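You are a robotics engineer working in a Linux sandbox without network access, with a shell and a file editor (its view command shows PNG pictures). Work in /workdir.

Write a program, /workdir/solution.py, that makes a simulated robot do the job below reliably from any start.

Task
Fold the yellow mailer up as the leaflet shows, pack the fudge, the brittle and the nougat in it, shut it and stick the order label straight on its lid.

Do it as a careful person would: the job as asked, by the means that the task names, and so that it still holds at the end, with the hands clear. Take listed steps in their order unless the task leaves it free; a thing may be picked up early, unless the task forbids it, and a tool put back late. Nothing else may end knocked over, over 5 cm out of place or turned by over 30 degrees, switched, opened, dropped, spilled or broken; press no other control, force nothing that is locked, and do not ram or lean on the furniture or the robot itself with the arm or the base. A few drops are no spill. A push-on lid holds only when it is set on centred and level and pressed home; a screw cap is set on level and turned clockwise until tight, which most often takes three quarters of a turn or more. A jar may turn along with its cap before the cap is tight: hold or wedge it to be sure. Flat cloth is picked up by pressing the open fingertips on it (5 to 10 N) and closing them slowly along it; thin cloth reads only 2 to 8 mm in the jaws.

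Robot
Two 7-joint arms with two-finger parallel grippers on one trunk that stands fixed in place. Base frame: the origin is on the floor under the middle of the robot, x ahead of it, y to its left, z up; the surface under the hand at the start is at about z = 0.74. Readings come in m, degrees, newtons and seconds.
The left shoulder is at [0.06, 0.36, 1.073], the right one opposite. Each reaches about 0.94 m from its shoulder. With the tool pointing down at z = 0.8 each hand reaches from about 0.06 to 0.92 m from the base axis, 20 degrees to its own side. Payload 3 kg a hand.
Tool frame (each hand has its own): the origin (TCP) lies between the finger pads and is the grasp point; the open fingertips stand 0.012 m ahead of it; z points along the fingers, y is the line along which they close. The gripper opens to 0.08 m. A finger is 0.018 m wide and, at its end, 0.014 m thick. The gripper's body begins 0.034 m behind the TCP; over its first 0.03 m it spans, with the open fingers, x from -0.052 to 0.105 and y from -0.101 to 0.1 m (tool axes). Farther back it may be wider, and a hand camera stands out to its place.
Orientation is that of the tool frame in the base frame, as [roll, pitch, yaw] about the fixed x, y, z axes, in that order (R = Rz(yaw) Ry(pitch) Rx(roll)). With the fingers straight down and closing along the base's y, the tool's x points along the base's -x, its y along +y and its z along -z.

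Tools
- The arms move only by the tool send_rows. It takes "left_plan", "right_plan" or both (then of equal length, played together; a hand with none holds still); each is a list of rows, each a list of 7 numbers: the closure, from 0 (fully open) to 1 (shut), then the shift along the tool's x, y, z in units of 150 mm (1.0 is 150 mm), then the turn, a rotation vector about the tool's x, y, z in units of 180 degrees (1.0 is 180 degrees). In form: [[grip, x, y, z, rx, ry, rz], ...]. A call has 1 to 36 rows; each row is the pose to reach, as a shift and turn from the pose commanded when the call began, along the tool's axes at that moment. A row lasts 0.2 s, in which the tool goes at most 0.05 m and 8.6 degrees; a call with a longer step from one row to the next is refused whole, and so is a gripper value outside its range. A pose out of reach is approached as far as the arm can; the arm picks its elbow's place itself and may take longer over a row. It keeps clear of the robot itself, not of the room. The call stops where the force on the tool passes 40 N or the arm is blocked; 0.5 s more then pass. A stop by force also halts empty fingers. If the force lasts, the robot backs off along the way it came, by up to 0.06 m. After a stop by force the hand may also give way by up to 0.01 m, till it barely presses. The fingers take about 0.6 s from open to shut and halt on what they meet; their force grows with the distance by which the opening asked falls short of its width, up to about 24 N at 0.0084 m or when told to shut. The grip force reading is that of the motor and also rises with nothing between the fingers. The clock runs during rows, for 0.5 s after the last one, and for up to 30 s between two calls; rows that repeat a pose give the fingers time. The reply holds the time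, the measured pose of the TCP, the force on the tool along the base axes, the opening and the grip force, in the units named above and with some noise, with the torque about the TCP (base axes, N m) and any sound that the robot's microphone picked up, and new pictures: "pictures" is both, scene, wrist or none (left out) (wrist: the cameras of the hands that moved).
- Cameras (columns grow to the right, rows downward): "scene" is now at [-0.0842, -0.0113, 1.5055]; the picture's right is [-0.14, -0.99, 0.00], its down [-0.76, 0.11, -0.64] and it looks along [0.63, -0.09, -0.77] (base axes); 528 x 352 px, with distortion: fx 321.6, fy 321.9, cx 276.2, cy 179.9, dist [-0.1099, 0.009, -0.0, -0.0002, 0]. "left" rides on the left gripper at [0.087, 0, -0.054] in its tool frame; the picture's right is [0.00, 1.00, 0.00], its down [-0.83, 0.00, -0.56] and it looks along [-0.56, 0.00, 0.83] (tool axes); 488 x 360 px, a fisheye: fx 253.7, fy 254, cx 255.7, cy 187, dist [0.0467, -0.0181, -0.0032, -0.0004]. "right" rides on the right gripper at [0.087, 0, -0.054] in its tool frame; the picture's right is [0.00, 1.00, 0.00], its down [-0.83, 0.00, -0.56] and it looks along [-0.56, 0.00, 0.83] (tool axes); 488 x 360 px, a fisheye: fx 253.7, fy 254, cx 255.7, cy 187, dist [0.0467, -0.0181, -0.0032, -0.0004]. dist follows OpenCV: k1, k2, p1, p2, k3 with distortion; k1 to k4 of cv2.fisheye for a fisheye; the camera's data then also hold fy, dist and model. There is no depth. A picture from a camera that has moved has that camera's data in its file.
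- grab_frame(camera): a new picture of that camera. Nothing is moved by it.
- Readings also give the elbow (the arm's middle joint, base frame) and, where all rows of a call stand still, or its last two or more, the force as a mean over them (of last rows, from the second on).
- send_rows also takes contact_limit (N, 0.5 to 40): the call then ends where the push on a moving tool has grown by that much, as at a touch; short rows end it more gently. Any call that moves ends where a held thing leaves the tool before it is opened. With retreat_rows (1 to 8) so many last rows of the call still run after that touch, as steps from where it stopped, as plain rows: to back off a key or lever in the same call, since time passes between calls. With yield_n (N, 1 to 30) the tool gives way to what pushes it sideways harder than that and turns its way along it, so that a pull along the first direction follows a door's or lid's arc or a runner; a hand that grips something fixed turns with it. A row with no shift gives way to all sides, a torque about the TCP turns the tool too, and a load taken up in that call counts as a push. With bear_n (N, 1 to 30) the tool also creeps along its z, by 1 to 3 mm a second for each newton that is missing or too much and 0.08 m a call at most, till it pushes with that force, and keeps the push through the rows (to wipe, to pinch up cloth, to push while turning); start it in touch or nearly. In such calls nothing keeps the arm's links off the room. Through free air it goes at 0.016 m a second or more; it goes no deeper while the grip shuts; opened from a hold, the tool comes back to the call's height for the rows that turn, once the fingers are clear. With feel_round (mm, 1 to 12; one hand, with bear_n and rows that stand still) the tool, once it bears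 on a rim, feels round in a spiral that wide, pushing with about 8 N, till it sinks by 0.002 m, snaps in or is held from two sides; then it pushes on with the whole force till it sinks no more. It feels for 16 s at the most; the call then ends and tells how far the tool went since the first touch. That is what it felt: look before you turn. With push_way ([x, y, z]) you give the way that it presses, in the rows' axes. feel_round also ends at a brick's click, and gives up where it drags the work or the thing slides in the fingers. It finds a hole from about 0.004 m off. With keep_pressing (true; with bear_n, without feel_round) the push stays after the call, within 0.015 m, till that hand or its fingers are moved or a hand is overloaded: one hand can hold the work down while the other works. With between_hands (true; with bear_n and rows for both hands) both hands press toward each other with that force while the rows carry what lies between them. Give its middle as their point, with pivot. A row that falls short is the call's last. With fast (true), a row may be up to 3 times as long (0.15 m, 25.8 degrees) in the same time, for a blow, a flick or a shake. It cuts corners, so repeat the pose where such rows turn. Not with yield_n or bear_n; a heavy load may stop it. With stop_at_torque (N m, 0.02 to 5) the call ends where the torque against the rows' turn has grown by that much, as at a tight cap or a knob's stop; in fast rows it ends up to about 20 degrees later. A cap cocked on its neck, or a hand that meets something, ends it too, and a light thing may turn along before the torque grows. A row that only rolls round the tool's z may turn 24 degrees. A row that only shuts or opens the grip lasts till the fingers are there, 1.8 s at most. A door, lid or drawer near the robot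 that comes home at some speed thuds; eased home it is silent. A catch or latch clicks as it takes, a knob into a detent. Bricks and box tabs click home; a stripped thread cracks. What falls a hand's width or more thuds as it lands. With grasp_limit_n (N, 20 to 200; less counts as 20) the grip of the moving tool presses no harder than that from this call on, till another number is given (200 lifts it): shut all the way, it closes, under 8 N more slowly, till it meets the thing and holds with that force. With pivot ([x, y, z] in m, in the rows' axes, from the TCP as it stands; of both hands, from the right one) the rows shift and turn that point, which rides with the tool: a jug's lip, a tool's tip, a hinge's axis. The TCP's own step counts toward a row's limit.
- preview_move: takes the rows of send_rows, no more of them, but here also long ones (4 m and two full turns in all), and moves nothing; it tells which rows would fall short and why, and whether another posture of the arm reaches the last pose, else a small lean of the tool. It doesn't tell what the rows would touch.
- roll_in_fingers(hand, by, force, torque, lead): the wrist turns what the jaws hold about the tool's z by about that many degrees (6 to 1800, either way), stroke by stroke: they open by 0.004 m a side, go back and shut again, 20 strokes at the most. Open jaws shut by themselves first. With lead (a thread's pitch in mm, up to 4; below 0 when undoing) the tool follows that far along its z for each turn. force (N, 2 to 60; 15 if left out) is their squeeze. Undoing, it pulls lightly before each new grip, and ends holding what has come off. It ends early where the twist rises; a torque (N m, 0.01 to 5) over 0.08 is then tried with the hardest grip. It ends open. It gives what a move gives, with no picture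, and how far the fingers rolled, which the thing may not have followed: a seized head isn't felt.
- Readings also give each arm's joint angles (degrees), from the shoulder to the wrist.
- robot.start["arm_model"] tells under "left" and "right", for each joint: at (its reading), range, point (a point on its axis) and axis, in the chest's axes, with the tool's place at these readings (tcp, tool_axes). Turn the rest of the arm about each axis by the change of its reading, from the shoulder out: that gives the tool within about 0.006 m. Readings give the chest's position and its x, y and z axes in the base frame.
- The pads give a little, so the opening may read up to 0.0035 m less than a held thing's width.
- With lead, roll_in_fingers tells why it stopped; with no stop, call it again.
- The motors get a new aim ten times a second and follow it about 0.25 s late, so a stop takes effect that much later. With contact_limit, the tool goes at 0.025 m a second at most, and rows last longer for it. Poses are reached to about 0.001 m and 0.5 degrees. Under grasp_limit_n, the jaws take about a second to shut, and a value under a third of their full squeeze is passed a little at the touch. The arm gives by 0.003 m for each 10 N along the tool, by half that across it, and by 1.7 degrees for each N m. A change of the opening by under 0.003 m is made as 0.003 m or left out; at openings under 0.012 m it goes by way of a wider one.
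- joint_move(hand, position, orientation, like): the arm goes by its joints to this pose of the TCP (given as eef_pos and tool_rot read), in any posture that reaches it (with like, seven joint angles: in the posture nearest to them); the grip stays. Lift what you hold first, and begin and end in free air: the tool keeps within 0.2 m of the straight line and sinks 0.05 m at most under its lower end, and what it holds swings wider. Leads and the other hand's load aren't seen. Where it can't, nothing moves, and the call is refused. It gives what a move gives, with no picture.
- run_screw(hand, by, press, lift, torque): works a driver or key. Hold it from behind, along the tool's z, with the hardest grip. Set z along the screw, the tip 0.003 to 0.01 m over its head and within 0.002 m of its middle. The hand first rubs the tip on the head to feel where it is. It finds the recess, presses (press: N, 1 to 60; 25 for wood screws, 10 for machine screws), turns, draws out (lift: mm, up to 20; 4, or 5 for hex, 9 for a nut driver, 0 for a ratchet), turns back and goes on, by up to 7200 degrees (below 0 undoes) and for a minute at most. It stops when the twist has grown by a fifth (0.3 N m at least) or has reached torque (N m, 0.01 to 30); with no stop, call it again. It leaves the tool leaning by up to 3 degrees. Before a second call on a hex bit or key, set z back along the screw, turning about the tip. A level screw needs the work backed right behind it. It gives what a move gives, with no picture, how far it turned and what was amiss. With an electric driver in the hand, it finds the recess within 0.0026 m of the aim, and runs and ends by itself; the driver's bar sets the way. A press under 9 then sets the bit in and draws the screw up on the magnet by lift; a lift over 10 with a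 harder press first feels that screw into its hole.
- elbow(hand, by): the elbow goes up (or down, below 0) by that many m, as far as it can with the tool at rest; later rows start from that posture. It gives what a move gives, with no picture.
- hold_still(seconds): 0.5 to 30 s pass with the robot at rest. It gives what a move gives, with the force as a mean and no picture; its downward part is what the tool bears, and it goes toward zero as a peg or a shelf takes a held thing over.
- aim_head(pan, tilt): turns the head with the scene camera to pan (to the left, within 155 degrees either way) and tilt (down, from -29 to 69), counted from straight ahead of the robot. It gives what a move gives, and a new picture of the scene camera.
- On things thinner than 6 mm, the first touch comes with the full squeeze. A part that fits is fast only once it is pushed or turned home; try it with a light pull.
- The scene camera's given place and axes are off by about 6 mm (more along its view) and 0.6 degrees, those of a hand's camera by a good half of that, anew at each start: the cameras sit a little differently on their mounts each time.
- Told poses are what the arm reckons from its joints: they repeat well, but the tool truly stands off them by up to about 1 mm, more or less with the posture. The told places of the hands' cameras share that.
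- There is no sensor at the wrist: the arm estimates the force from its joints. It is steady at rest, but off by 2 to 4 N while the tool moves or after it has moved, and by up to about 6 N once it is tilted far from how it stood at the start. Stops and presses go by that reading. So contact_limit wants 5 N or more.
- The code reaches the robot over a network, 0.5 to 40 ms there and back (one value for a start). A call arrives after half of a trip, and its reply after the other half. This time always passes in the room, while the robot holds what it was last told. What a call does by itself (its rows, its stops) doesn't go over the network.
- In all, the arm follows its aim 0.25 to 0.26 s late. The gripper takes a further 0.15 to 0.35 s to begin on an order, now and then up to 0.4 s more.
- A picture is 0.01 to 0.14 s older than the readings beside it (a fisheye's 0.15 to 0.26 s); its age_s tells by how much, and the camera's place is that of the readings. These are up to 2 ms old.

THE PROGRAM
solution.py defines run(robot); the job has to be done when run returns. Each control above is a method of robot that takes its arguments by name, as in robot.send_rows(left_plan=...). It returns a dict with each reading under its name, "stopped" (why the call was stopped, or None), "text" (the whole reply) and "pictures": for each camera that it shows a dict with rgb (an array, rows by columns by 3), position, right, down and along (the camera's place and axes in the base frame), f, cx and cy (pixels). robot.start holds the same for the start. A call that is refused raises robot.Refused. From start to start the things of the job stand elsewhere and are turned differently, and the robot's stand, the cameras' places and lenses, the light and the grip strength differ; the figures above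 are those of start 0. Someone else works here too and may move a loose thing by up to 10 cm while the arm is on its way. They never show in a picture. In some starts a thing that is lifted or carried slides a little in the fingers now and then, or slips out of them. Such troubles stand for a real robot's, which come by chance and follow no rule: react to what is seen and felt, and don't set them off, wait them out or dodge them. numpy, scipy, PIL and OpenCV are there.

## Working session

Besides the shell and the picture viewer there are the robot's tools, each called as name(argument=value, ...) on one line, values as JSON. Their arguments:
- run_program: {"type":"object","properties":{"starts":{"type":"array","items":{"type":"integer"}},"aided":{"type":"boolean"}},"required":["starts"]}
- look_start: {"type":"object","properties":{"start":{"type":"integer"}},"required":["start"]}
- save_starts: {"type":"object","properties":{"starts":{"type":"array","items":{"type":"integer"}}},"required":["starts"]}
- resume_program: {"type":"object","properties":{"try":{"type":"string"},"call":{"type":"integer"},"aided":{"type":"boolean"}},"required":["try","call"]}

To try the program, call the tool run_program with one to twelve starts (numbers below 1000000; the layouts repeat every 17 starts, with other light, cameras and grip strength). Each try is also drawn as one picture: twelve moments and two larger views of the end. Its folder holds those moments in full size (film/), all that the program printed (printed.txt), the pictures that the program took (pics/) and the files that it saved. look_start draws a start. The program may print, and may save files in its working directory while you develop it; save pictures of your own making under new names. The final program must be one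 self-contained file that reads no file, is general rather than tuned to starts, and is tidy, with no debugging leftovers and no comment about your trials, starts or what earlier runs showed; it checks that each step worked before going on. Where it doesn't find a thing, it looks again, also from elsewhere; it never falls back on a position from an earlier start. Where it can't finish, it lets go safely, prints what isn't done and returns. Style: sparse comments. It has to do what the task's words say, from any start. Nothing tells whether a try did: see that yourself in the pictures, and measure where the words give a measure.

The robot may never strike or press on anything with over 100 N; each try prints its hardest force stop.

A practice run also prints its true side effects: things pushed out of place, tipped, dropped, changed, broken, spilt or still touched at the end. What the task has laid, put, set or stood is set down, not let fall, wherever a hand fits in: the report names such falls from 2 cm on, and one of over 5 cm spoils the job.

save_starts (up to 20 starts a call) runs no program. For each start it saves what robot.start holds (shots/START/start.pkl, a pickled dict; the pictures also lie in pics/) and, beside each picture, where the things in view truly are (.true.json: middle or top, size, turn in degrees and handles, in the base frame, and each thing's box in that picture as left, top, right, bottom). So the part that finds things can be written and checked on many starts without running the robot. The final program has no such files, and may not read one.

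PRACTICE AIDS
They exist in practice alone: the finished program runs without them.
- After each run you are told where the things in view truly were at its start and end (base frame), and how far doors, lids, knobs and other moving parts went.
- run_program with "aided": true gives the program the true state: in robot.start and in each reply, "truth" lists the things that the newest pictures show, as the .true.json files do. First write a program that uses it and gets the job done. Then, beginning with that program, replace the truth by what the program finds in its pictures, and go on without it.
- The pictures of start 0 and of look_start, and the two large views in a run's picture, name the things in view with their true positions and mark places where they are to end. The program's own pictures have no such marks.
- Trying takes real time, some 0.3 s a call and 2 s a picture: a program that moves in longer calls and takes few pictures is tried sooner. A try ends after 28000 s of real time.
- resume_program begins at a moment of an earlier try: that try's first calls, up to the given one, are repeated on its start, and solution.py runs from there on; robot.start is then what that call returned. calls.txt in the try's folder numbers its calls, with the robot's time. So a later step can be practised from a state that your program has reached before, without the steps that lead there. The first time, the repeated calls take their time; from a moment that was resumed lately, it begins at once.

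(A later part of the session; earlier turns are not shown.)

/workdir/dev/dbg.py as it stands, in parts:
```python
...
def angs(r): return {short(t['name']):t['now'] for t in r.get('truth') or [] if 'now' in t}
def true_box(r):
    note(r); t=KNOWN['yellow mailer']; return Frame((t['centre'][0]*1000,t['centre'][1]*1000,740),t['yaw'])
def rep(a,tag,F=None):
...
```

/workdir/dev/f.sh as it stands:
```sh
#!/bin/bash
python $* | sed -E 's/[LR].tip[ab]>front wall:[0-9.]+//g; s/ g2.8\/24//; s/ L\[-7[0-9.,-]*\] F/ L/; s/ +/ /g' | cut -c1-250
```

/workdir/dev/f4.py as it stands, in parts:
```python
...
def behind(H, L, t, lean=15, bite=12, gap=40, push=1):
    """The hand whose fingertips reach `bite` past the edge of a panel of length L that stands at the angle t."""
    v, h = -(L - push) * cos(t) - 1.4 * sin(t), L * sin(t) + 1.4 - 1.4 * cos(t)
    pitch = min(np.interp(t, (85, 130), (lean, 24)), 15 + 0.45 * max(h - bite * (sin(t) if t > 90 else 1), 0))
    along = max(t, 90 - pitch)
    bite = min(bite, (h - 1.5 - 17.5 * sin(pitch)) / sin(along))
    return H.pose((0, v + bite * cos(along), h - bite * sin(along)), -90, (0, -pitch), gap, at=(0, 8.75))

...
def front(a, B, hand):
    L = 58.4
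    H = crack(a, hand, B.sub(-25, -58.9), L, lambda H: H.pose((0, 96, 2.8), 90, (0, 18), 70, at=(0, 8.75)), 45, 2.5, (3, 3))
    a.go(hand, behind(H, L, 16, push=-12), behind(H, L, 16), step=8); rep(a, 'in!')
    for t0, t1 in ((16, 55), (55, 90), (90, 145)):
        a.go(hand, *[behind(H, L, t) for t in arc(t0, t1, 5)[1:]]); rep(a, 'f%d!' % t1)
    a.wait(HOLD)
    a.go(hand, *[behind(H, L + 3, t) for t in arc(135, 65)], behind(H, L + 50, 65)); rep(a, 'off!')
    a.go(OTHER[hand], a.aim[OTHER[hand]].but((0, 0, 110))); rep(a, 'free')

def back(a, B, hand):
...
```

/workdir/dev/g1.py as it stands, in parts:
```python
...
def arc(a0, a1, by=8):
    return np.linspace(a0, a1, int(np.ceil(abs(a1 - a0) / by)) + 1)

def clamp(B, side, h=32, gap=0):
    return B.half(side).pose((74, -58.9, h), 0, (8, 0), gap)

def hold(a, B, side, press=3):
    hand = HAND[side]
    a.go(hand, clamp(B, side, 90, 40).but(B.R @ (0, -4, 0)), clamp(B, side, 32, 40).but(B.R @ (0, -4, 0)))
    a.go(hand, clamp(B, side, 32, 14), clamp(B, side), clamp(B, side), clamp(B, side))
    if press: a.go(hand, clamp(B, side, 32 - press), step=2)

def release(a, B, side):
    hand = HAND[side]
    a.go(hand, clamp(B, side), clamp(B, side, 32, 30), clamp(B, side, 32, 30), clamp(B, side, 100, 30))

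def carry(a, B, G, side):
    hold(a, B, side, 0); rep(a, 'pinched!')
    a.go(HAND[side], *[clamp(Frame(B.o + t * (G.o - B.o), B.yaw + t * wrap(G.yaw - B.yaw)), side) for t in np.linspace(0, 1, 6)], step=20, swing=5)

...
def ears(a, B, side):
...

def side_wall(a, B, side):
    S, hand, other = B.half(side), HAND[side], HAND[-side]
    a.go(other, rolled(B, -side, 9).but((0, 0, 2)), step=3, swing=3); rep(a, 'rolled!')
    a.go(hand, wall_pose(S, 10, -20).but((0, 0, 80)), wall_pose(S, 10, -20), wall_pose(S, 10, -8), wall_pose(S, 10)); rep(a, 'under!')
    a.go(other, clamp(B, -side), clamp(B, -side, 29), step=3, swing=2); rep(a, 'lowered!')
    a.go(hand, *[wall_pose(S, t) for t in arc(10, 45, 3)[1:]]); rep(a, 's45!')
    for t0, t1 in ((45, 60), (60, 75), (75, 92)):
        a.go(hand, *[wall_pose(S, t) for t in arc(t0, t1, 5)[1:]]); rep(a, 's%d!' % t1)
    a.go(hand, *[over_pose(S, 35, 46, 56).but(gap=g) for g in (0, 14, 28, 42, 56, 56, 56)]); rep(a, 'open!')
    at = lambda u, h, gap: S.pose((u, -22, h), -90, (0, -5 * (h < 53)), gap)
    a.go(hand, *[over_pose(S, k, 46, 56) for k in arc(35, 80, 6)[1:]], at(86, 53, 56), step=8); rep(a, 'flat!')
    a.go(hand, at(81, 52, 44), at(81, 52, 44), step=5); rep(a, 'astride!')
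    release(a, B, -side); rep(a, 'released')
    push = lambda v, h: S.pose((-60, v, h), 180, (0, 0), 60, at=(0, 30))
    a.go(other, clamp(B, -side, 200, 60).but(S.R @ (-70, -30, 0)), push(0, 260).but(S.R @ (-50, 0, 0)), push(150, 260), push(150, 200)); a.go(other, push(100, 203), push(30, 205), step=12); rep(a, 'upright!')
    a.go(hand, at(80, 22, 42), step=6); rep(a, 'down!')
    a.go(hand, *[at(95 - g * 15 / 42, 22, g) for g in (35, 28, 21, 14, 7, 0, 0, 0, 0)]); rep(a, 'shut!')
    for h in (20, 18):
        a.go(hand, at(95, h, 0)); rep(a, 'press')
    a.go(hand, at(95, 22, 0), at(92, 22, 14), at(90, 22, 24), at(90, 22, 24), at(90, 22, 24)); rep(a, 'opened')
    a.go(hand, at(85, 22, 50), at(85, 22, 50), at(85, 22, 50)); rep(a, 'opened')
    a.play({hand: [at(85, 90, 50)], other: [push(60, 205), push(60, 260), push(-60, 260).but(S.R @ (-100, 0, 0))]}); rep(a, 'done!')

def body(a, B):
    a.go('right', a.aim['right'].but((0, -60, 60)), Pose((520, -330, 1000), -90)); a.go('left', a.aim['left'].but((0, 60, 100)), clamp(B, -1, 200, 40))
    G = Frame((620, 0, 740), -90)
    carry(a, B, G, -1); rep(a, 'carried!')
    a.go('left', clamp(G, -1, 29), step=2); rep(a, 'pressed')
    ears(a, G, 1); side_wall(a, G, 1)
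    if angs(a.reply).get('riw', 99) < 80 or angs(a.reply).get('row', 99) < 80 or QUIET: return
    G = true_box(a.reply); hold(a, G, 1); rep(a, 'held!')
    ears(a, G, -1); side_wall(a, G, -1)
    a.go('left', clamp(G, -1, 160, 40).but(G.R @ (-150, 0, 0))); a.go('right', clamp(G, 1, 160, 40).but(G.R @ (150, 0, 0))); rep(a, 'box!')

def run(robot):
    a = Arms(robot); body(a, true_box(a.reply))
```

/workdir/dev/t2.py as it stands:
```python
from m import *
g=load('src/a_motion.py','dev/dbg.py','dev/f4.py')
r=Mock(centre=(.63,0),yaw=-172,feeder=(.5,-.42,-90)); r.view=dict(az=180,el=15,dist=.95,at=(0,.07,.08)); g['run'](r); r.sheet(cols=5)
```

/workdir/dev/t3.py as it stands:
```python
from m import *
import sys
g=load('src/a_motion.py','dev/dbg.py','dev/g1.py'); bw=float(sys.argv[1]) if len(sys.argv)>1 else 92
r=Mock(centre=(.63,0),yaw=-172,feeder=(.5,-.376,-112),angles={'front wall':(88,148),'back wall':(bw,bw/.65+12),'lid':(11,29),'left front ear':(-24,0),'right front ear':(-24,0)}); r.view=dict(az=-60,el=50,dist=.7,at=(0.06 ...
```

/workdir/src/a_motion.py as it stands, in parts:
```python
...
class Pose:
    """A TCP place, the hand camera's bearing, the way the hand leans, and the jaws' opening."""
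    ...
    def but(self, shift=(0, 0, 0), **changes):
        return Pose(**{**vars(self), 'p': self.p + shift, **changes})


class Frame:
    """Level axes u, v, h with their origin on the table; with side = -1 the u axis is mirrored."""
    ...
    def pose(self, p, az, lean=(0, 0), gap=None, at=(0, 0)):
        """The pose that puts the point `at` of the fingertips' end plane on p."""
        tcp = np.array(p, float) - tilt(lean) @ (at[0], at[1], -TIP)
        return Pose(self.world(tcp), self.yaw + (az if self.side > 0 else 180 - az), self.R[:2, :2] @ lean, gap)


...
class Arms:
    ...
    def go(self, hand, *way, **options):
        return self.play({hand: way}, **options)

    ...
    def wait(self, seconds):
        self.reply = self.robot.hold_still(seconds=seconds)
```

```bash
cd /workdir; grep -E "^(touch|hold|pre|c[0-9]+!|let go)" runs/030_start9/log.txt | cut -c1-200; ls runs | tail -25; for d in 027 028 029 030; do for s in runs/${d}_*; do echo $s; grep -E "^(touch|hold|pre)" $s/log.txt | sed -E 's/.*t[0-9]+\]//' | cut -c1-150; done; done
```

```text
touch 5.8  [629,-4,742 y-172.0 t0]  L[-25.7,-130.3,12.1] F[-0.4,-0.9,0.3] g0.0/21 R[-25.2,32.0,23.8] F[-0.6,-0.6,-1.4] g71.0/0  
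hold 7.7  [629,-4,741 y-172.0 t0]  L[-25.3,-130.6,11.8] F[-0.7,-0.9,1.2] g0.0/20 R[-26.0,31.9,17.1] F[5.4,1.1,14.5] g71.4/1  
pre 8.6  [629,-4,741 y-172.0 t0]  L[-25.2,-130.0,11.8] F[-0.2,-4.9,0.8] g0.0/20 R[-26.2,32.1,17.2] F[2.8,1.2,13.8] g71.2/0  
c22! 10.9 fw=10 bw=3.2 low=0.5 row=0.6 [630,-5,745 y-172.0 t3]  L[-24.7,-128.5,31.6] F[-3.1,-6.4,-0.3] g0.0/21 R[-25.5,31.3,18.3] F[4.0,2.1,16.6] g71.2/1  
c45! 13.2 fw=37 bw=0.9 low=0.9 row=0.9 [630,-6,742 y-172.0 t1]  L[-25.3,-117.5,50.1] F[-4.5,-6.6,0.5] g0.0/21 R[-26.3,31.5,17.4] F[3.2,4.7,13.8] g71.2/0  
let go! 16.2 fw=15 low=0.9 row=0.9 [630,-6,741 y-172.0 t0]  L[-24.6,-143.5,34.1] F[-1.9,-0.1,1.7] g0.0/21 R[-26.3,31.5,17.1] F[3.0,4.6,13.4] g71.2/1  
touch 37.9 fw=79 rfe=-1.0 lfe=-1.0 [630,-4,742 y-172.0 t0]  L[0.6,-24.7,22.3] F[-0.8,0.4,-0.4] g69.9/0 R[0.8,298.5,12.4] F[-0.4,1.1,-0.5] g0.0/21  
hold 39.8 fw=79 rfe=-1.0 lfe=-1.0 [631,-5,741 y-172.0 t0]  L[1.2,-25.3,14.9] F[4.7,-1.4,15.5] g70.1/0 R[1.9,297.6,12.7] F[-0.5,1.2,-0.5] g0.0/21  
pre 40.5 fw=79 rfe=-1.0 lfe=-1.0 [631,-5,741 y-172.0 t0]  L[1.2,-25.3,14.9] F[4.4,-1.2,15.4] g70.1/0 R[1.9,297.2,12.6] F[0.5,4.6,1.4] g0.0/21  
c18! 43.8 fw=79 tf=2.6 bw=10 l=10 lfe=-1.0 rfe=-1.0 [631,-4,741 y-172.0 t0]  L[0.8,-24.4,14.9] F[2.8,-0.8,15.1] g70.3/1 R[2.0,287.1,80.7] F[-0.1,3.5,-0.6] g0.0/21  
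c36! 47.1 fw=79 tf=4.8 bw=22 l=16 lfe=-1.0 rfe=-1.0 [631,-4,741 y-172.0 t0]  L[0.7,-24.6,15.1] F[2.8,-0.6,15.0] g70.3/1 R[1.8,254.3,143.1] F[-0.6,3.7,-1.0] g0.0/21  
let go! 50.8 fw=79 tf=0.8 bw=4.7 lfe=-1.0 rfe=-1.0 l=1.1 [631,-4,741 y-172.0 t0]  L[0.7,-24.6,15.1] F[3.1,-0.9,15.7] g70.3/0 R[2.2,305.3,72.0] F[1.2,-0.2,0.7] g0.0/21  
025_start43
025_start60
025_start9
026_start43
026_start9
027_start26
027_start60
027_start9
028_start43
028_start9
029_start43
029_start9
030_start43
030_start9
031_start9
032_start9
033_start9
034_start9
035_start9
036_start9
037_start9
038_start9
039_start9
040_start9
041_start9
runs/027_start26
  L[-0.1,-127.4,12.3] F[0.8,-3.6,4.7] g40.1/0 R[-0.6,30.9,24.3] F[-0.3,0.6,-1.0] g69.6/0  
  L[-0.1,-127.4,12.3] F[0.2,-2.8,4.4] g40.0/0 R[-1.0,30.6,17.5] F[5.8,2.5,14.8] g69.7/1  
  L[-0.3,-126.5,12.4] F[0.4,-8.9,5.5] g40.1/1 R[-1.6,31.3,17.3] F[4.8,2.9,14.1] g69.5/0  
  L[1.0,-126.7,12.3] F[1.9,-8.8,4.9] g39.9/0 R[-1.4,30.8,17.6] F[2.9,3.0,12.6] g69.7/1  
  L[0.5,-126.5,12.3] F[0.4,-6.4,5.3] g39.9/0 R[-1.6,30.9,17.6] F[1.5,2.5,12.5] g69.7/0  
  L[1.4,-19.0,21.8] F[1.8,1.2,1.6] g70.3/0 R[0.6,294.9,12.6] F[-0.5,3.1,2.7] g39.9/0  
  L[1.1,-18.4,15.3] F[7.0,-2.4,16.7] g70.3/0 R[0.8,294.5,12.6] F[-1.5,3.1,3.1] g39.9/0  
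  L[0.1,-18.2,15.4] F[5.3,-1.9,16.2] g70.4/1 R[1.7,294.6,12.7] F[-1.5,8.0,2.7] g39.8/0  
  L[-0.0,-17.6,15.3] F[4.6,-2.4,16.0] g70.4/0 R[1.5,295.0,12.7] F[0.1,7.9,3.0] g40.0/0  
  L[-0.2,-17.6,15.3] F[4.7,-2.6,16.1] g70.4/1 R[2.1,294.9,12.7] F[-1.0,7.5,2.5] g39.9/0  
runs/027_start60
  L[-0.1,-127.0,12.4] F[0.4,-0.1,1.9] g0.0/26 R[-0.1,31.1,24.0] F[-0.2,1.0,3.0] g70.0/0  
  L[-0.2,-126.1,12.5] F[1.4,-0.9,2.6] g0.0/25 R[-0.9,31.7,17.7] F[5.7,1.3,18.9] g70.0/0  
  L[-0.5,-126.8,12.4] F[1.7,-8.5,4.6] g0.0/25 R[-1.1,30.9,17.7] F[5.1,1.3,18.8] g70.0/0  
  L[0.3,-126.2,12.5] F[1.8,-7.2,4.3] g0.0/25 R[-0.5,31.5,17.7] F[4.1,2.0,18.0] g70.0/0  
  L[1.2,-19.3,22.4] F[2.1,1.2,0.7] g70.0/0 R[0.8,294.3,12.9] F[0.5,0.6,4.4] g0.0/24  
  L[0.6,-19.4,15.1] F[4.8,-3.5,16.0] g70.0/0 R[0.8,293.9,12.9] F[-1.0,0.8,3.7] g0.0/23  
  L[0.6,-19.4,15.1] F[4.8,-3.6,15.9] g70.0/0 R[0.9,293.8,12.9] F[-0.1,7.4,4.1] g0.0/24  
  L[0.2,-17.6,15.1] F[3.5,-3.0,15.9] g70.0/0 R[1.1,294.7,12.9] F[0.1,4.9,2.7] g0.0/24  
runs/027_start9
  L[-0.6,-126.9,11.9] F[-0.5,-0.8,0.5] g39.9/0 R[0.1,31.2,24.1] F[-0.6,-0.9,-1.0] g69.9/0  
  L[0.9,-126.1,12.1] F[-0.5,-0.9,0.5] g39.9/0 R[0.1,31.8,17.0] F[6.0,1.6,14.5] g69.9/0  
  L[-0.3,-126.3,11.8] F[-1.2,-7.3,0.4] g39.9/0 R[-0.9,31.6,17.2] F[3.7,2.9,13.4] g70.1/1  
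  L[1.8,-126.2,11.8] F[1.5,-7.8,3.0] g39.9/0 R[-0.0,31.5,17.2] F[3.3,2.7,13.2] g70.1/0  
  L[2.7,-19.5,21.3] F[-2.1,-1.0,0.6] g69.7/0 R[1.9,294.4,12.2] F[-0.3,2.2,-0.7] g39.9/0  
  L[1.8,-18.9,14.8] F[0.3,-1.8,14.9] g69.9/1 R[2.2,294.5,12.1] F[-0.5,1.9,0.3] g39.9/0  
  L[1.9,-18.3,15.0] F[-1.9,-1.0,11.2] g69.9/0 R[3.1,294.7,12.5] F[-2.4,6.2,-0.2] g39.9/0  
  L[1.8,-18.4,14.8] F[0.3,-4.0,14.3] g69.9/1 R[2.6,294.4,12.2] F[-1.0,7.8,2.8] g39.9/0  
runs/028_start43
runs/028_start9
runs/029_start43
  L[0.2,-127.7,12.0] F[0.8,0.8,0.7] g0.0/21 R[0.1,35.1,24.2] F[-0.4,1.8,-0.7] g70.0/0  
  L[0.3,-127.9,12.2] F[0.1,1.0,-0.6] g0.0/21 R[-0.3,34.9,17.2] F[5.3,4.0,16.1] g70.0/0  
  L[0.2,-125.7,11.9] F[0.3,0.1,0.4] g0.0/21 R[-0.3,34.9,17.2] F[5.4,3.7,15.8] g70.0/0  
  L[0.6,-25.5,23.0] F[0.3,0.3,0.4] g70.0/0 R[0.5,298.0,12.5] F[-0.9,4.9,2.6] g0.0/22  
  L[-0.4,-25.5,15.4] F[3.6,-3.0,13.1] g70.2/1 R[0.5,298.0,12.5] F[-1.9,5.0,1.8] g0.0/21  
  L[-0.4,-25.5,15.4] F[3.5,-2.9,13.2] g70.2/0 R[0.5,297.7,12.5] F[-1.8,7.4,2.0] g0.0/21  
runs/029_start9
  L[0.5,-127.3,11.8] F[-0.1,-1.0,1.3] g0.0/21 R[0.9,34.9,24.3] F[-0.6,-0.7,-1.1] g71.0/0  
  L[0.7,-127.4,12.0] F[-0.1,-0.8,0.6] g0.0/21 R[-0.2,34.9,17.2] F[3.4,1.8,14.9] g71.4/1  
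  L[0.7,-125.3,11.9] F[-0.4,-1.1,1.0] g0.0/20 R[-0.2,34.9,17.2] F[3.5,1.8,14.9] g71.4/1  
  L[1.9,-23.4,34.8] F[-0.7,-0.8,0.5] g69.9/0 R[0.4,298.3,12.2] F[-0.3,0.5,-1.5] g0.0/0  
  L[-0.7,-23.5,15.1] F[1.3,-4.4,13.0] g70.3/1 R[0.6,298.6,12.6] F[-0.5,1.0,-1.5] g0.0/0  
  L[-0.7,-23.5,15.1] F[1.0,-4.4,12.8] g70.3/1 R[0.5,298.2,12.7] F[-0.4,3.8,-1.6] g0.0/0  
runs/030_start43
  L[-25.0,-130.2,12.0] F[0.1,-0.9,1.0] g0.0/21 R[-25.0,32.9,24.1] F[-0.4,1.8,-0.6] g70.0/0  
  L[-24.8,-130.1,12.0] F[-1.6,-0.3,0.5] g0.0/21 R[-25.1,32.9,17.3] F[5.7,4.1,15.5] g70.0/0  
  L[-25.5,-130.4,11.9] F[0.1,-6.0,1.0] g0.0/21 R[-25.7,32.1,17.3] F[4.1,3.7,14.6] g69.9/0  
  L[0.1,-25.8,22.8] F[0.3,1.1,0.8] g70.0/0 R[0.5,298.1,12.4] F[-1.9,4.8,2.6] g0.0/22  
  L[-0.3,-25.4,15.4] F[5.8,-4.9,14.9] g70.1/1 R[0.6,297.9,12.4] F[-3.4,4.6,2.1] g0.0/21  
  L[-0.3,-25.4,15.4] F[5.8,-4.9,15.2] g70.1/0 R[0.5,297.7,12.4] F[-1.6,7.1,2.8] g0.0/21  
runs/030_start9
  L[-25.7,-130.3,12.1] F[-0.4,-0.9,0.3] g0.0/21 R[-25.2,32.0,23.8] F[-0.6,-0.6,-1.4] g71.0/0  
  L[-25.3,-130.6,11.8] F[-0.7,-0.9,1.2] g0.0/20 R[-26.0,31.9,17.1] F[5.4,1.1,14.5] g71.4/1  
  L[-25.2,-130.0,11.8] F[-0.2,-4.9,0.8] g0.0/20 R[-26.2,32.1,17.2] F[2.8,1.2,13.8] g71.2/0  
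  L[0.6,-24.7,22.3] F[-0.8,0.4,-0.4] g69.9/0 R[0.8,298.5,12.4] F[-0.4,1.1,-0.5] g0.0/21  
  L[1.2,-25.3,14.9] F[4.7,-1.4,15.5] g70.1/0 R[1.9,297.6,12.7] F[-0.5,1.2,-0.5] g0.0/21  
  L[1.2,-25.3,14.9] F[4.4,-1.2,15.4] g70.1/0 R[1.9,297.2,12.6] F[0.5,4.6,1.4] g0.0/21  
```

```bash
cd /workdir; python - <<'E'
s=open('dev/g1.py').read()
i=s.index("    a.go(hand, at(81, 52, 44), at(81, 52, 44), step=5)")
s=s[:i]+'''    a.go(hand, at(81, 52, 44), at(81, 52, 44), step=5); rep(a, 'astride!')
    push = lambda v, h: S.pose((-60, v, h), 180, (0, 0), 60, at=(0, 30))
    if first:
        release(a, B, -side); rep(a, 'released')
        a.go(other, clamp(B, -side, 200, 60).but(S.R @ (-70, -30, 0)), push(0, 260).but(S.R @ (-50, 0, 0)), push(150, 260), push(150, 200))
        a.go(hand, at(81, 52, 44, 0, -6), step=5)
        a.go(other, push(100, 203), push(28, 205), step=12); rep(a, 'upright!')
    fore = -6 * first
    a.go(hand, at(82, 22, 42, -7, fore), step=6); rep(a, 'down!')
    a.go(hand, *[at(100.5 - max(g, 12) / 2, 22, g, -7, fore) for g in (35, 28, 21, 14, 7, 0, 0, 0, 0)]); rep(a, 'shut!')
    a.go(hand, *[at(95, 22, 0, roll, fore) for roll in (-3, 1, 1)]); rep(a, 'roll')
    a.go(hand, at(95, 13, 0, -4, fore), step=2); rep(a, 'press')
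    a.wait(2); rep(a, 'waited')
    a.go(hand, *[at(95, 20, 20, 0, fore)] * 5); rep(a, 'opened')
    a.go(hand, at(95, 20, 20), step=2)
    a.go(hand, at(95, 9, 20), step=2); rep(a, 'home!')
    if first:
        a.go(other, push(205, 185), step=15); rep(a, 'lid back!')
        a.go(other, push(150, 205), push(150, 265), push(0, 265).but(S.R @ (-100, 0, 0)))
    a.go(hand, at(95, 22, 20), at(93, 90, 30)); rep(a, 'done!')

def body(a, B):
    a.go('right', a.aim['right'].but((0, -60, 60)), Pose((520, -330, 1000), -90)); a.go('left', a.aim['left'].but((0, 60, 100)), clamp(B, -1, 200, 40))
    G = Frame((620, 0, 740), -90)
    carry(a, B, G, -1); rep(a, 'carried!')
    a.go('left', clamp(G, -1, 29), step=2); rep(a, 'pressed')
    ears(a, G, 1); side_wall(a, G, 1, True)
    if angs(a.reply).get('riw', 99) < 80 or angs(a.reply).get('row', 99) < 80: return
    G = true_box(a.reply); hold(a, G, 1); rep(a, 'held!')
    ears(a, G, -1); side_wall(a, G, -1, False)
    release(a, G, 1)
    a.go('left', clamp(G, -1, 160, 40).but(G.R @ (-150, 0, 0))); a.go('right', clamp(G, 1, 160, 40).but(G.R @ (150, 0, 0))); rep(a, 'box!')

def run(robot):
    a = Arms(robot); body(a, true_box(a.reply))
'''
s=s.replace("def side_wall(a, B, side):","def side_wall(a, B, side, first):")
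s=s.replace("at = lambda u, h, gap: S.pose((u, -22, h), -90, (0, -5 * (h < 53)), gap)","at = lambda u, h, gap, roll=0, fore=0: S.pose((u, -22, h), -90, (roll, fore), gap)")
open('dev/g1.py','w').write(s)
s=open('dev/f4.py').read()
s=s.replace("""((16, 55), (55, 90), (90, 145)):""","""((16, 55), (55, 90), (90, 135)):""")
s=s.replace("""    a.wait(HOLD)
    a.go(hand, *[behind(H, L + 3, t) for t in arc(135, 65)], behind(H, L + 50, 65)); rep(a, 'off!')""","""    a.go(hand, *[behind(H, L, t, bite=14).but((0, 0, -np.interp(t, (134, 153), (0, 6.5)))) for t in arc(136, 152, 2)], step=2); rep(a, 'over')
    a.wait(8); rep(a, 'held')
    a.go(hand, *[behind(H, L + 3, t) for t in arc(145, 75)], behind(H, L + 50, 65)); rep(a, 'off!')""")
open('dev/f4.py','w').write(s)
open('dev/x4.py','w').write('''def run(robot):
    global HOLD, SIDE, VAR
    HOLD = 4; SIDE = -1; VAR = (35, 2)
    a = Arms(robot); B = true_box(a.reply)
    front(a, B, 'left')
    back(a, true_box(a.reply), 'right')
    body(a, true_box(a.reply))
''')
E
cat src/a_motion.py dev/dbg.py dev/f4.py dev/g1.py dev/x4.py > solution.py; cd dev; timeout 550 ./f.sh t3.py 78 | sed -n '/^astride/,/^done/p' | head -14
```

```text
astride! 64.6 fw=90 bw=72 l=10 lfe=-24 rfe=89 rbe=92 row=88 rwt=40 riw=74 [620,2,741 y-90.0 t0] L[-2.9,-0.3,7.1] R[82.5,-22.0,65.2] F[0.1,-0.3,2.4] g44.0/0 GAP 14 box/body
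released 66.1 fw=85 bw=72 l=10 lfe=-24 rfe=89 rbe=93 row=88 rwt=39 riw=74 [620,1,741 y-89.9 t0] L[0.0,0.0,0.0] g30.0/0 R[81.9,-22.2,65.1] F[0.2,-0.2,2.2] g44.0/0 GAP 12 box/body
upright! 72.6 fw=85 bw=89 l=14 tf=0.6 lfe=-24 rfe=89 rbe=89 row=86 rwt=39 riw=77 [620,1,741 y-89.9 t0] R[81.9,-23.4,64.6] F[0.1,0.0,1.1] g44.0/0 
down! 74.3 fw=85 bw=89 l=14 tf=0.5 lfe=-24 rfe=89 rbe=89 row=87 rwt=41 riw=104 [620,1,741 y-89.8 t0] R[81.8,-23.6,34.2] F[0.3,-0.0,0.5] g43.0/3 GAP 22 box/arm5
shut! 76.6 fw=85 bw=89 l=14 tf=0.7 lfe=-24 rfe=90 rbe=90 row=91 rwt=55 riw=124 [620,2,742 y-89.8 t0] R[94.6,-23.8,34.9] F[-0.1,-0.2,2.4] g10.4/24 R.tipb>right outer wall:20.5 R.tipa>right inner wall:23.8 R.body>right inner wall:8.1 GAP 23 box/arm5
roll 77.7 fw=82 bw=88 l=16 tf=1.0 lfe=-24 low=-1.0 rfe=90 rbe=90 row=90 rwt=51 riw=129 [621,1,744 y-89.9 t1] R[96.2,-24.4,34.7] F[-10.2,1.6,1.3] g7.7/24 R.tipb>right outer wall:23.9 R.tipa>right inner wall:38.0
press 79.2 fw=83 bw=88 l=15 tf=0.9 lfe=-24 rfe=90 rbe=90 row=91 rwt=57 riw=123 [622,1,741 y-90.1 t0] R[94.9,-24.5,33.0] F[-1.9,0.2,19.9] g9.6/24 R.tipb>right outer wall:18.4 R.tipa>right inner wall:25.1 R.body>right wall top:10.2
waited 81.2 fw=83 bw=89 l=15 tf=0.9 lfe=-24 rfe=90 rbe=90 row=91 rwt=57 riw=122 [622,1,741 y-90.1 t0] R[94.9,-24.5,33.0] F[-1.4,0.3,19.8] g9.6/24 R.tipb>right outer wall:11.0 R.body>right wall top:6.5 R.tipa>right inner wall:13.2
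opened 82.7 fw=83 bw=89 l=14 tf=0.7 lfe=-24 rfe=89 rbe=89 row=90 rwt=53 riw=118 [622,0,741 y-90.1 t0] R[94.8,-24.5,33.4] F[-0.9,0.4,3.1] g20.2/1 R.tipb>right outer wall:13.6 R.body>right wall top:13.3 R.tipa>right inner wall:11.7
home! 85.1 fw=83 bw=89 l=14 lfe=-24 rfe=89 rbe=89 row=89 rwt=66 riw=100 [621,-5,742 y-89.3 t0] R[89.9,-23.9,30.6] F[-0.5,-0.1,23.5] g21.7/5 R.body>right wall top:8.9 R.tipb>right outer wall:8.9 R.arm5>tuck flap:1.0
lid back! 88.0 fw=83 bw=83 l=-26 tf=-7 lfe=-24 low=-0.6 rfe=89 rbe=89 row=89 rwt=84 riw=83 [621,-5,745 y-89.3 t2] L[-62.7,174.1,197.3] F[-0.2,-2.1,0.3] g60.4/1 R[91.0,-23.8,28.8] F[2.1,-0.1,19.1] g21.8/5 R.tipb>right outer wall:11.8 R.body>right wall
done! 91.4 fw=81 bw=81 l=10 lfe=-24 low=1.9 rfe=89 rbe=89 row=88 rwt=60 riw=90 [604,-8,783 y-96.2 t41] R[85.7,2.8,102.1] F[0.1,0.1,-0.3] g30.2/1 R.tipb>right outer wall:10.3 R.body>right wall top:9.8 R.mounta>front wall:0.1
astride! 146.0 fw=85 bw=70 l=10 lfe=-24 rfe=84 rbe=73 row=49 rwt=43 riw=69 [584,-134,741 y-70.4 t0] L[-194.9,77.3,64.2] F[0.0,0.0,0.0] g44.0/0 R[-69.8,-24.4,40.3] F[0.0,0.0,0.0] g0.0/22 GAP 13 body/box
down! 147.7 fw=85 bw=70 l=10 lfe=-24 rfe=84 rbe=73 row=49 rwt=43 riw=69 [584,-134,741 y-70.4 t0] L[-194.4,77.1,34.1] F[0.0,0.0,0.0] g42.0/0 R[-69.8,-24.4,40.3] F[0.0,0.0,0.0] g0.0/22 GAP 6 body/box
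```

run_program(starts=[9], aided=true)

```text
start 9: the program ran to its end; ended at 284 s after 124 calls; force stops 9, the hardest at 47 N; side effects: none; picture: runs/042_start9/film.png
truly, at the start (base frame, m): yellow mailer middle [0.629, -0.001, 0.741], turned -172.0 degrees; fudge middle [0.499, 0.239, 0.748], turned 129.0 degrees; yellow mailer inside top [0.629, -0.005, 0.743], turned -172.0 degrees; brittle middle [0.656, 0.316, 0.748], turned -70.0 degrees; nougat middle [0.496, 0.387, 0.748], turned 102.0 degrees; order label middle [0.46, -0.359, 0.815], turned -112.0 degrees; yellow mailer right back ear middle [0.522, -0.105, 0.741], turned to 0.0 degrees (shut 90.0, open 0.0); yellow mailer right lid wing middle [0.547, -0.192, 0.741], turned to 0.0 degrees (shut 90.0, open 0.0); yellow mailer right outer wall middle [0.502, -0.02, 0.741], turned to -0.0 degrees (shut 90.0, open 0.0); yellow mailer back wall middle [0.642, -0.089, 0.741], turned to -0.0 degrees (shut 90.0, open 0.0); yellow mailer right wall top middle [0.469, -0.025, 0.741], turned to 0.0 degrees (shut 90.0, open 0.0); yellow mailer right inner wall middle [0.437, -0.029, 0.741], turned to 0.0 degrees (shut 90.0, open 0.0); yellow mailer lid middle [0.654, -0.175, 0.741], turned to -0.0 degrees (shut 90.0, open 0.0); yellow mailer right front ear middle [0.496, 0.068, 0.741], turned to -0.0 degrees (shut 90.0, open 0.0); yellow mailer tuck flap middle [0.666, -0.257, 0.741], turned to -0.0 degrees (shut 90.0, open 0.0); yellow mailer front wall middle [0.616, 0.086, 0.741], turned to 0.0 degrees (shut 90.0, open 0.0)
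truly, at the end (base frame, m): yellow mailer middle [0.739, -0.145, 0.795], turned 15.0 degrees; fudge middle [0.473, 0.277, 0.748], turned 105.0 degrees; yellow mailer inside top [0.738, -0.142, 0.792], turned 15.0 degrees; brittle middle [0.656, 0.316, 0.748], turned -70.0 degrees; nougat middle [0.496, 0.387, 0.748], turned 102.0 degrees; order label middle [0.46, -0.359, 0.815], turned -112.0 degrees; yellow mailer left front ear middle [0.623, -0.177, 0.86], turned to 2.8 degrees (shut 90.0, open 0.0); yellow mailer left inner wall middle [0.553, -0.197, 0.795], turned to -0.3 degrees (shut 90.0, open 0.0); yellow mailer left wall top middle [0.584, -0.188, 0.795], turned to -0.6 degrees (shut 90.0, open 0.0); yellow mailer left outer wall middle [0.616, -0.179, 0.795], turned to -0.4 degrees (shut 90.0, open 0.0); label feeder middle [0.5, -0.375, 0.777], turned -112.0 degrees; yellow mailer left back ear middle [0.608, -0.125, 0.742], turned to -0.5 degrees (shut 90.0, open 0.0); yellow mailer front wall middle [0.739, -0.145, 0.861], turned to 88.4 degrees (shut 90.0, open 0.0); yellow mailer tuck flap middle [0.68, 0.072, 0.742], turned to -0.2 degrees (shut 90.0, open 0.0); yellow mailer left lid wing middle [0.596, -0.036, 0.742], turned to -0.8 degrees (shut 90.0, open 0.0); yellow mailer back wall middle [0.725, -0.092, 0.742], turned to 64.4 degrees (shut 90.0, open 0.0)
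truly, parts that move: yellow mailer right back ear turns from 90 (shut) to 0 (open) degrees: 0 at the start, -3.3 to 123 on the way, 69.1 at the end; yellow mailer right lid wing turns from 90 (shut) to 0 (open) degrees: 0 at the start, 0 to 0 on the way, -0 at the end; yellow mailer right outer wall turns from 90 (shut) to 0 (open) degrees: -0 at the start, -0 to 90.5 on the way, 49.9 at the end; yellow mailer back wall turns from 90 (shut) to 0 (open) degrees: -0 at the start, -0 to 77.7 on the way, 64.4 at the end; yellow mailer right wall top turns from 90 (shut) to 0 (open) degrees: 0 at the start, -0.1 to 35.4 on the way, 24.8 at the end; yellow mailer right inner wall turns from 90 (shut) to 0 (open) degrees: 0 at the start, 0 to 112.3 on the way, 66.3 at the end; yellow mailer lid turns from 90 (shut) to 0 (open) degrees: -0 at the start, -15.2 to 34.4 on the way, -0.5 at the end; yellow mailer right front ear turns from 90 (shut) to 0 (open) degrees: -0 at the start, -32.2 to 144.9 on the way, 87.3 at the end
```

```bash
cd /workdir; ./lg 9 | sed -E 's/ (low|lwt|liw)=[0-9]\.[0-9]//g' | grep -vE "^(touch|hold|pre |c[0-9]|let go|in!|f[0-9]|b[0-9]|rest|side!|be[0-9]|s[0-9])" | cut -c1-190
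```

```text
/workdir/runs/042_start9
over 28.6 fw=146 lfe=-25 rfe=-25 [631,-6,741 y-172.0 t0]  L[0.1,-2.9,17.2] R[1.0,4.4,12.7]  
held 37.1 fw=148 lfe=-32 rfe=-32 [631,-6,741 y-172.0 t0]  L[-1.0,-1.1,15.2] R[1.0,4.3,12.5]  
off! 40.0 fw=88 lfe=-15 [631,-6,741 y-172.0 t0]  L[-3.1,-0.1,0.4] R[1.8,4.9,12.9]  
free 41.1 fw=88 lfe=-15 rfe=-15 [630,-6,742 y-172.0 t0]  L[-2.4,0.3,0.3] R[0.0,1.5,0.5]  
held 91.4 tf=1.4 l=24 rbe=-3.3 fw=87 rfe=-15 [629,9,741 y-172.0 t0]  L[-0.2,-2.4,13.0] R[-1.1,-0.1,1.3]  
off! 95.8 rbe=-1.1 rfe=-15 tf=1.4 l=11 bw=77 [629,9,742 y-172.0 t0]  L[-0.3,-2.2,13.0] R[-0.8,0.5,-1.9]  
end! 102.4 tf=1.4 rbe=-1.1 l=11 rfe=-15 bw=77 [629,9,741 y-172.0 t0]  L[-1.3,-0.0,1.4] R[-1.1,0.3,-1.1]  
pinched! 115.2 lfe=-15 fw=90 lbe=-1.1 bw=76 l=10 rfe=-15 [630,8,742 y-172.0 t0]  L[-1.3,-0.7,0.4]  
carried! 119.9 lfe=-15 fw=90 lbe=-1.1 bw=73 l=10 rfe=-15 [620,1,742 y-90.0 t0]  L[-0.6,2.1,-0.4]  
pressed 120.8 lfe=-15 fw=90 lbe=-1.1 bw=73 l=10 rfe=-15 [620,1,741 y-90.0 t0]  L[-1.8,-0.1,6.3]  
be! 123.1 lfe=-15 fw=90 rfe=-15 [621,1,742 y-90.0 t0]  L[-1.1,1.4,6.8] R[0.6,0.9,-0.1]  
be off! 138.8 lfe=-15 fw=90 rbe=69 rfe=-15 [621,1,742 y-90.0 t0]  L[-1.2,2.4,5.9] R[-0.4,1.2,-1.4]  
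fe! 142.2 lfe=-15 rfe=-15 fw=90 lbe=-1.1 bw=70 [621,1,742 y-90.0 t0]  L[-1.1,2.1,6.5] R[0.2,0.2,0.5]  
fe90! 145.5 lfe=-15 rfe=87 fw=90 rbe=69 lbe=-1.1 [623,2,741 y-89.0 t0]  L[-0.7,3.7,4.9] R[2.8,-0.6,-0.9]  
fe145! 147.2 rfe=145 lfe=-15 fw=90 rbe=69 lbe=-1.1 [621,1,742 y-90.0 t0]  L[-1.5,2.0,6.4] R[1.3,2.7,0.1]  
fe off! 153.1 lfe=-15 fw=90 rfe=81 lbe=-1.1 bw=70 [621,1,742 y-90.0 t0]  L[-0.7,2.9,4.5] R[0.5,1.0,-0.2]  
rolled! 154.5 lfe=-15 fw=90 rfe=81 lbe=-1.1 [621,3,757 y-90.0 t7]  L[1.1,2.4,3.5] R[-0.2,1.3,0.0]  
under! 156.6 lfe=-15 fw=90 lbe=-1.1 rfe=81 [621,4,755 y-90.0 t6]  L[0.8,2.8,3.2] R[0.1,1.1,-0.5]  
lowered! 158.5 riw=2.4 lfe=-15 rwt=2.8 fw=90 row=4.6 rfe=81 lbe=-1.1 rbe=69 [621,2,742 y-90.0 t0]  L[-1.1,1.3,1.2] R[1.0,2.0,0.0] stopped in row 6 (left hand): the force on the tool pa
open! 168.6 lfe=-15 riw=11 rwt=22 fw=90 rfe=90 row=90 rbe=93 [622,3,742 y-90.0 t0]  L[-4.3,2.7,0.7] R[3.2,3.2,0.7]  
flat! 171.3 rwt=35 riw=73 rfe=90 row=90 lfe=-15 rbe=95 fw=90 [622,3,742 y-89.0 t0]  L[-4.7,2.4,-1.0] R[1.3,1.2,6.0]  
astride! 172.4 rwt=34 riw=78 rfe=89 row=89 lfe=-15 rbe=91 fw=90 [622,2,741 y-90.0 t0]  L[-2.1,2.0,1.1] R[1.6,0.5,5.3]  
released 174.3 rwt=34 riw=79 rfe=90 row=89 rbe=91 lfe=-15 fw=89 bw=68 [622,2,741 y-90.0 t0]  L[0.3,0.8,0.0] R[1.7,0.7,5.0]  
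upright! 180.8 riw=83 rwt=33 rfe=89 row=88 tf=2.3 rbe=89 fw=89 l=34 [616,4,745 y-86.0 t3]  R[-0.5,-0.9,4.5]  
down! 182.6 riw=99 rwt=23 rfe=90 row=90 tf=2.5 rbe=92 fw=88 bw=70 [612,6,742 y-82.0 t0]  R[0.6,2.6,4.7] stopped in row 6 (right hand): the force on the tool passed  
shut! 183.6 riw=100 rwt=21 rfe=90 row=90 tf=2.5 rbe=91 fw=88 bw=70 l=34 [613,7,742 y-82.0 t0]  R[1.8,1.9,4.0] stopped in row 3 (right hand): the force on the tool passed  
roll 185.4 riw=109 rfe=90 rwt=20 row=90 rbe=89 tf=2.5 fw=88 bw=70 [611,-5,741 y-81.0 t0]  R[-12.9,5.2,32.7]  
press 186.5 riw=108 rfe=90 rwt=21 row=89 rbe=89 tf=2.5 fw=88 bw=71 [611,-4,742 y-81.0 t0]  R[0.6,0.5,4.5] stopped in row 4 (right hand): the force on the tool passed  
waited 189.1 riw=110 rfe=90 rwt=20 row=90 rbe=89 tf=2.5 fw=88 bw=72 [611,-4,741 y-81.0 t0]  R[1.9,-0.5,4.0]  
opened 191.1 riw=110 rfe=90 rwt=22 row=90 rbe=89 tf=2.5 fw=88 bw=72 [611,-4,741 y-81.0 t0]  R[-8.4,6.7,27.7]  
home! 193.6 riw=109 rfe=90 row=89 rwt=27 rbe=89 tf=2.5 fw=88 bw=73 [613,-4,741 y-82.0 t0]  R[0.6,-0.4,5.6] stopped in row 5 (right hand): the force on the tool passed  
lid back! 197.0 rfe=90 riw=111 row=89 rwt=28 tf=-1.0 rbe=89 fw=88 bw=75 l=-15 [619,-3,742 y-85.0 t1]  L[-1.5,0.1,1.5] R[-1.1,0.2,6.5]  
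done! 200.9 rfe=89 rwt=31 riw=106 row=89 rbe=89 fw=88 bw=76 l=-2.4 lfe=-15 [594,-8,776 y-90.0 t33]  R[1.0,-0.5,-1.2]  
held! 208.0 rfe=86 riw=84 fw=86 rwt=25 row=67 rbe=100 tf=-1.0 bw=68 [542,11,741 y-52.0 t0]  R[-0.8,-0.8,4.4] stopped in row 11 (right hand): the force on the tool passed 
be! 210.3 fw=92 tf=-1.0 bw=55 rfe=88 riw=66 row=50 rbe=69 l=-2.5 rwt=25 [506,-83,771 y-45.0 t30]  L[0.2,5.7,1.7] R[-0.2,-1.6,3.4]  
be off! 226.7 llw=-0.8 lbe=-0.5 lfe=2.8 l=-0.6 bw=67 fw=88 [737,-141,796 y14.0 t67]  L[2.1,-0.4,1.1] R[0.0,0.5,0.9]  
fe! 230.1 llw=-0.8 lbe=-0.5 lfe=2.8 l=-0.6 bw=67 fw=88 [737,-141,796 y14.0 t67]  L[1.0,0.0,0.3] R[0.7,0.6,0.5]  
fe90! 233.4 llw=-0.8 lbe=-0.5 lfe=2.8 l=-0.6 bw=67 fw=88 [737,-141,796 y14.0 t67]  L[2.8,0.6,1.9] R[1.2,0.1,1.1]  
fe145! 235.1 llw=-0.8 lbe=-0.5 lfe=2.8 l=-0.6 bw=67 fw=88 [737,-141,796 y14.0 t67]  L[1.2,-0.8,0.7] R[1.2,0.0,1.2]  
fe off! 241.0 llw=-0.8 lbe=-0.5 lfe=2.8 l=-0.6 bw=67 fw=88 [737,-141,796 y14.0 t67]  L[1.1,0.2,0.3] R[1.8,-0.6,0.8]  
rolled! 243.9 lbe=-0.5 llw=-0.8 lwt=-0.6 lfe=2.8 l=-0.6 bw=65 fw=88 [740,-149,791 y14.0 t57]  L[0.7,-0.9,0.9] R[0.8,-0.1,-0.2]  
under! 246.1 lbe=-0.5 llw=-0.8 lwt=-0.6 lfe=2.8 l=-0.6 bw=64 fw=88 [740,-149,792 y14.0 t58]  L[3.7,0.4,-0.2] R[1.1,-0.5,0.2]  
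lowered! 247.8 llw=-0.8 lbe=-0.5 lwt=-0.6 lfe=2.8 l=-0.5 bw=64 fw=88 [739,-145,795 y15.0 t64]  L[3.4,-0.3,0.4] R[0.8,-0.3,0.6]  
open! 258.6 llw=-0.8 lbe=-0.5 lwt=-0.6 lfe=2.8 l=-0.5 bw=64 fw=88 [739,-145,795 y15.0 t64]  L[2.0,-1.1,1.0] R[0.8,-0.5,0.1]  
flat! 261.4 llw=-0.8 lbe=-0.5 lwt=-0.6 lfe=2.8 l=-0.5 bw=64 fw=88 [739,-145,795 y15.0 t64]  L[1.4,0.5,0.1] R[-0.0,-0.5,-0.2]  
astride! 262.4 llw=-0.8 lbe=-0.5 lwt=-0.6 lfe=2.8 l=-0.5 bw=64 fw=88 [739,-145,795 y15.0 t64]  L[2.0,0.7,0.1] R[0.1,-0.5,-0.2]  
down! 264.2 llw=-0.8 lbe=-0.5 lwt=-0.6 lfe=2.8 l=-0.5 bw=64 fw=88 [739,-145,795 y15.0 t64]  L[1.0,0.0,1.4] R[0.0,-0.6,-0.2]  
shut! 266.8 llw=-0.8 lbe=-0.5 lwt=-0.6 lfe=2.8 l=-0.5 bw=64 fw=88 [739,-145,795 y15.0 t64]  L[1.2,-0.6,0.3] R[0.0,-0.7,-0.2]  
roll 267.9 llw=-0.8 lbe=-0.5 lwt=-0.6 lfe=2.8 l=-0.5 bw=64 fw=88 [739,-145,795 y15.0 t64]  L[0.9,0.7,-0.1] R[-0.2,-0.6,-0.2]  
press 269.4 llw=-0.8 lbe=-0.5 lwt=-0.6 lfe=2.8 l=-0.5 bw=64 fw=88 [739,-145,795 y15.0 t64]  L[2.8,-0.7,0.6] R[0.3,-1.1,-1.1]  
waited 271.9 llw=-0.8 lbe=-0.5 lwt=-0.6 lfe=2.8 l=-0.5 bw=64 fw=88 [739,-145,795 y15.0 t64]  L[2.6,-0.7,0.8] R[0.2,-1.2,-1.0]  
opened 273.4 llw=-0.8 lbe=-0.5 lwt=-0.6 lfe=2.8 l=-0.5 bw=64 fw=88 [739,-145,795 y15.0 t64]  L[2.3,0.0,-1.3] R[0.3,-1.2,-1.0]  
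home! 275.9 llw=-0.8 lbe=-0.5 lwt=-0.6 lfe=2.8 l=-0.5 bw=64 fw=88 [739,-145,795 y15.0 t64]  L[1.1,-0.7,-0.4] R[0.2,-1.2,-1.0]  
done! 277.0 llw=-0.8 lbe=-0.5 lwt=-0.6 lfe=2.8 l=-0.5 bw=64 fw=88 [739,-145,795 y15.0 t64]  L[1.7,0.5,0.3] R[0.3,-1.6,-1.0]  
box! 283.6 lfe=2.8 lwt=-0.6 lbe=-0.5 fw=88 llw=-0.8 bw=64 [739,-145,795 y15.0 t64]  L[1.8,0.0,0.5] R[0.8,-0.4,1.1]  
```

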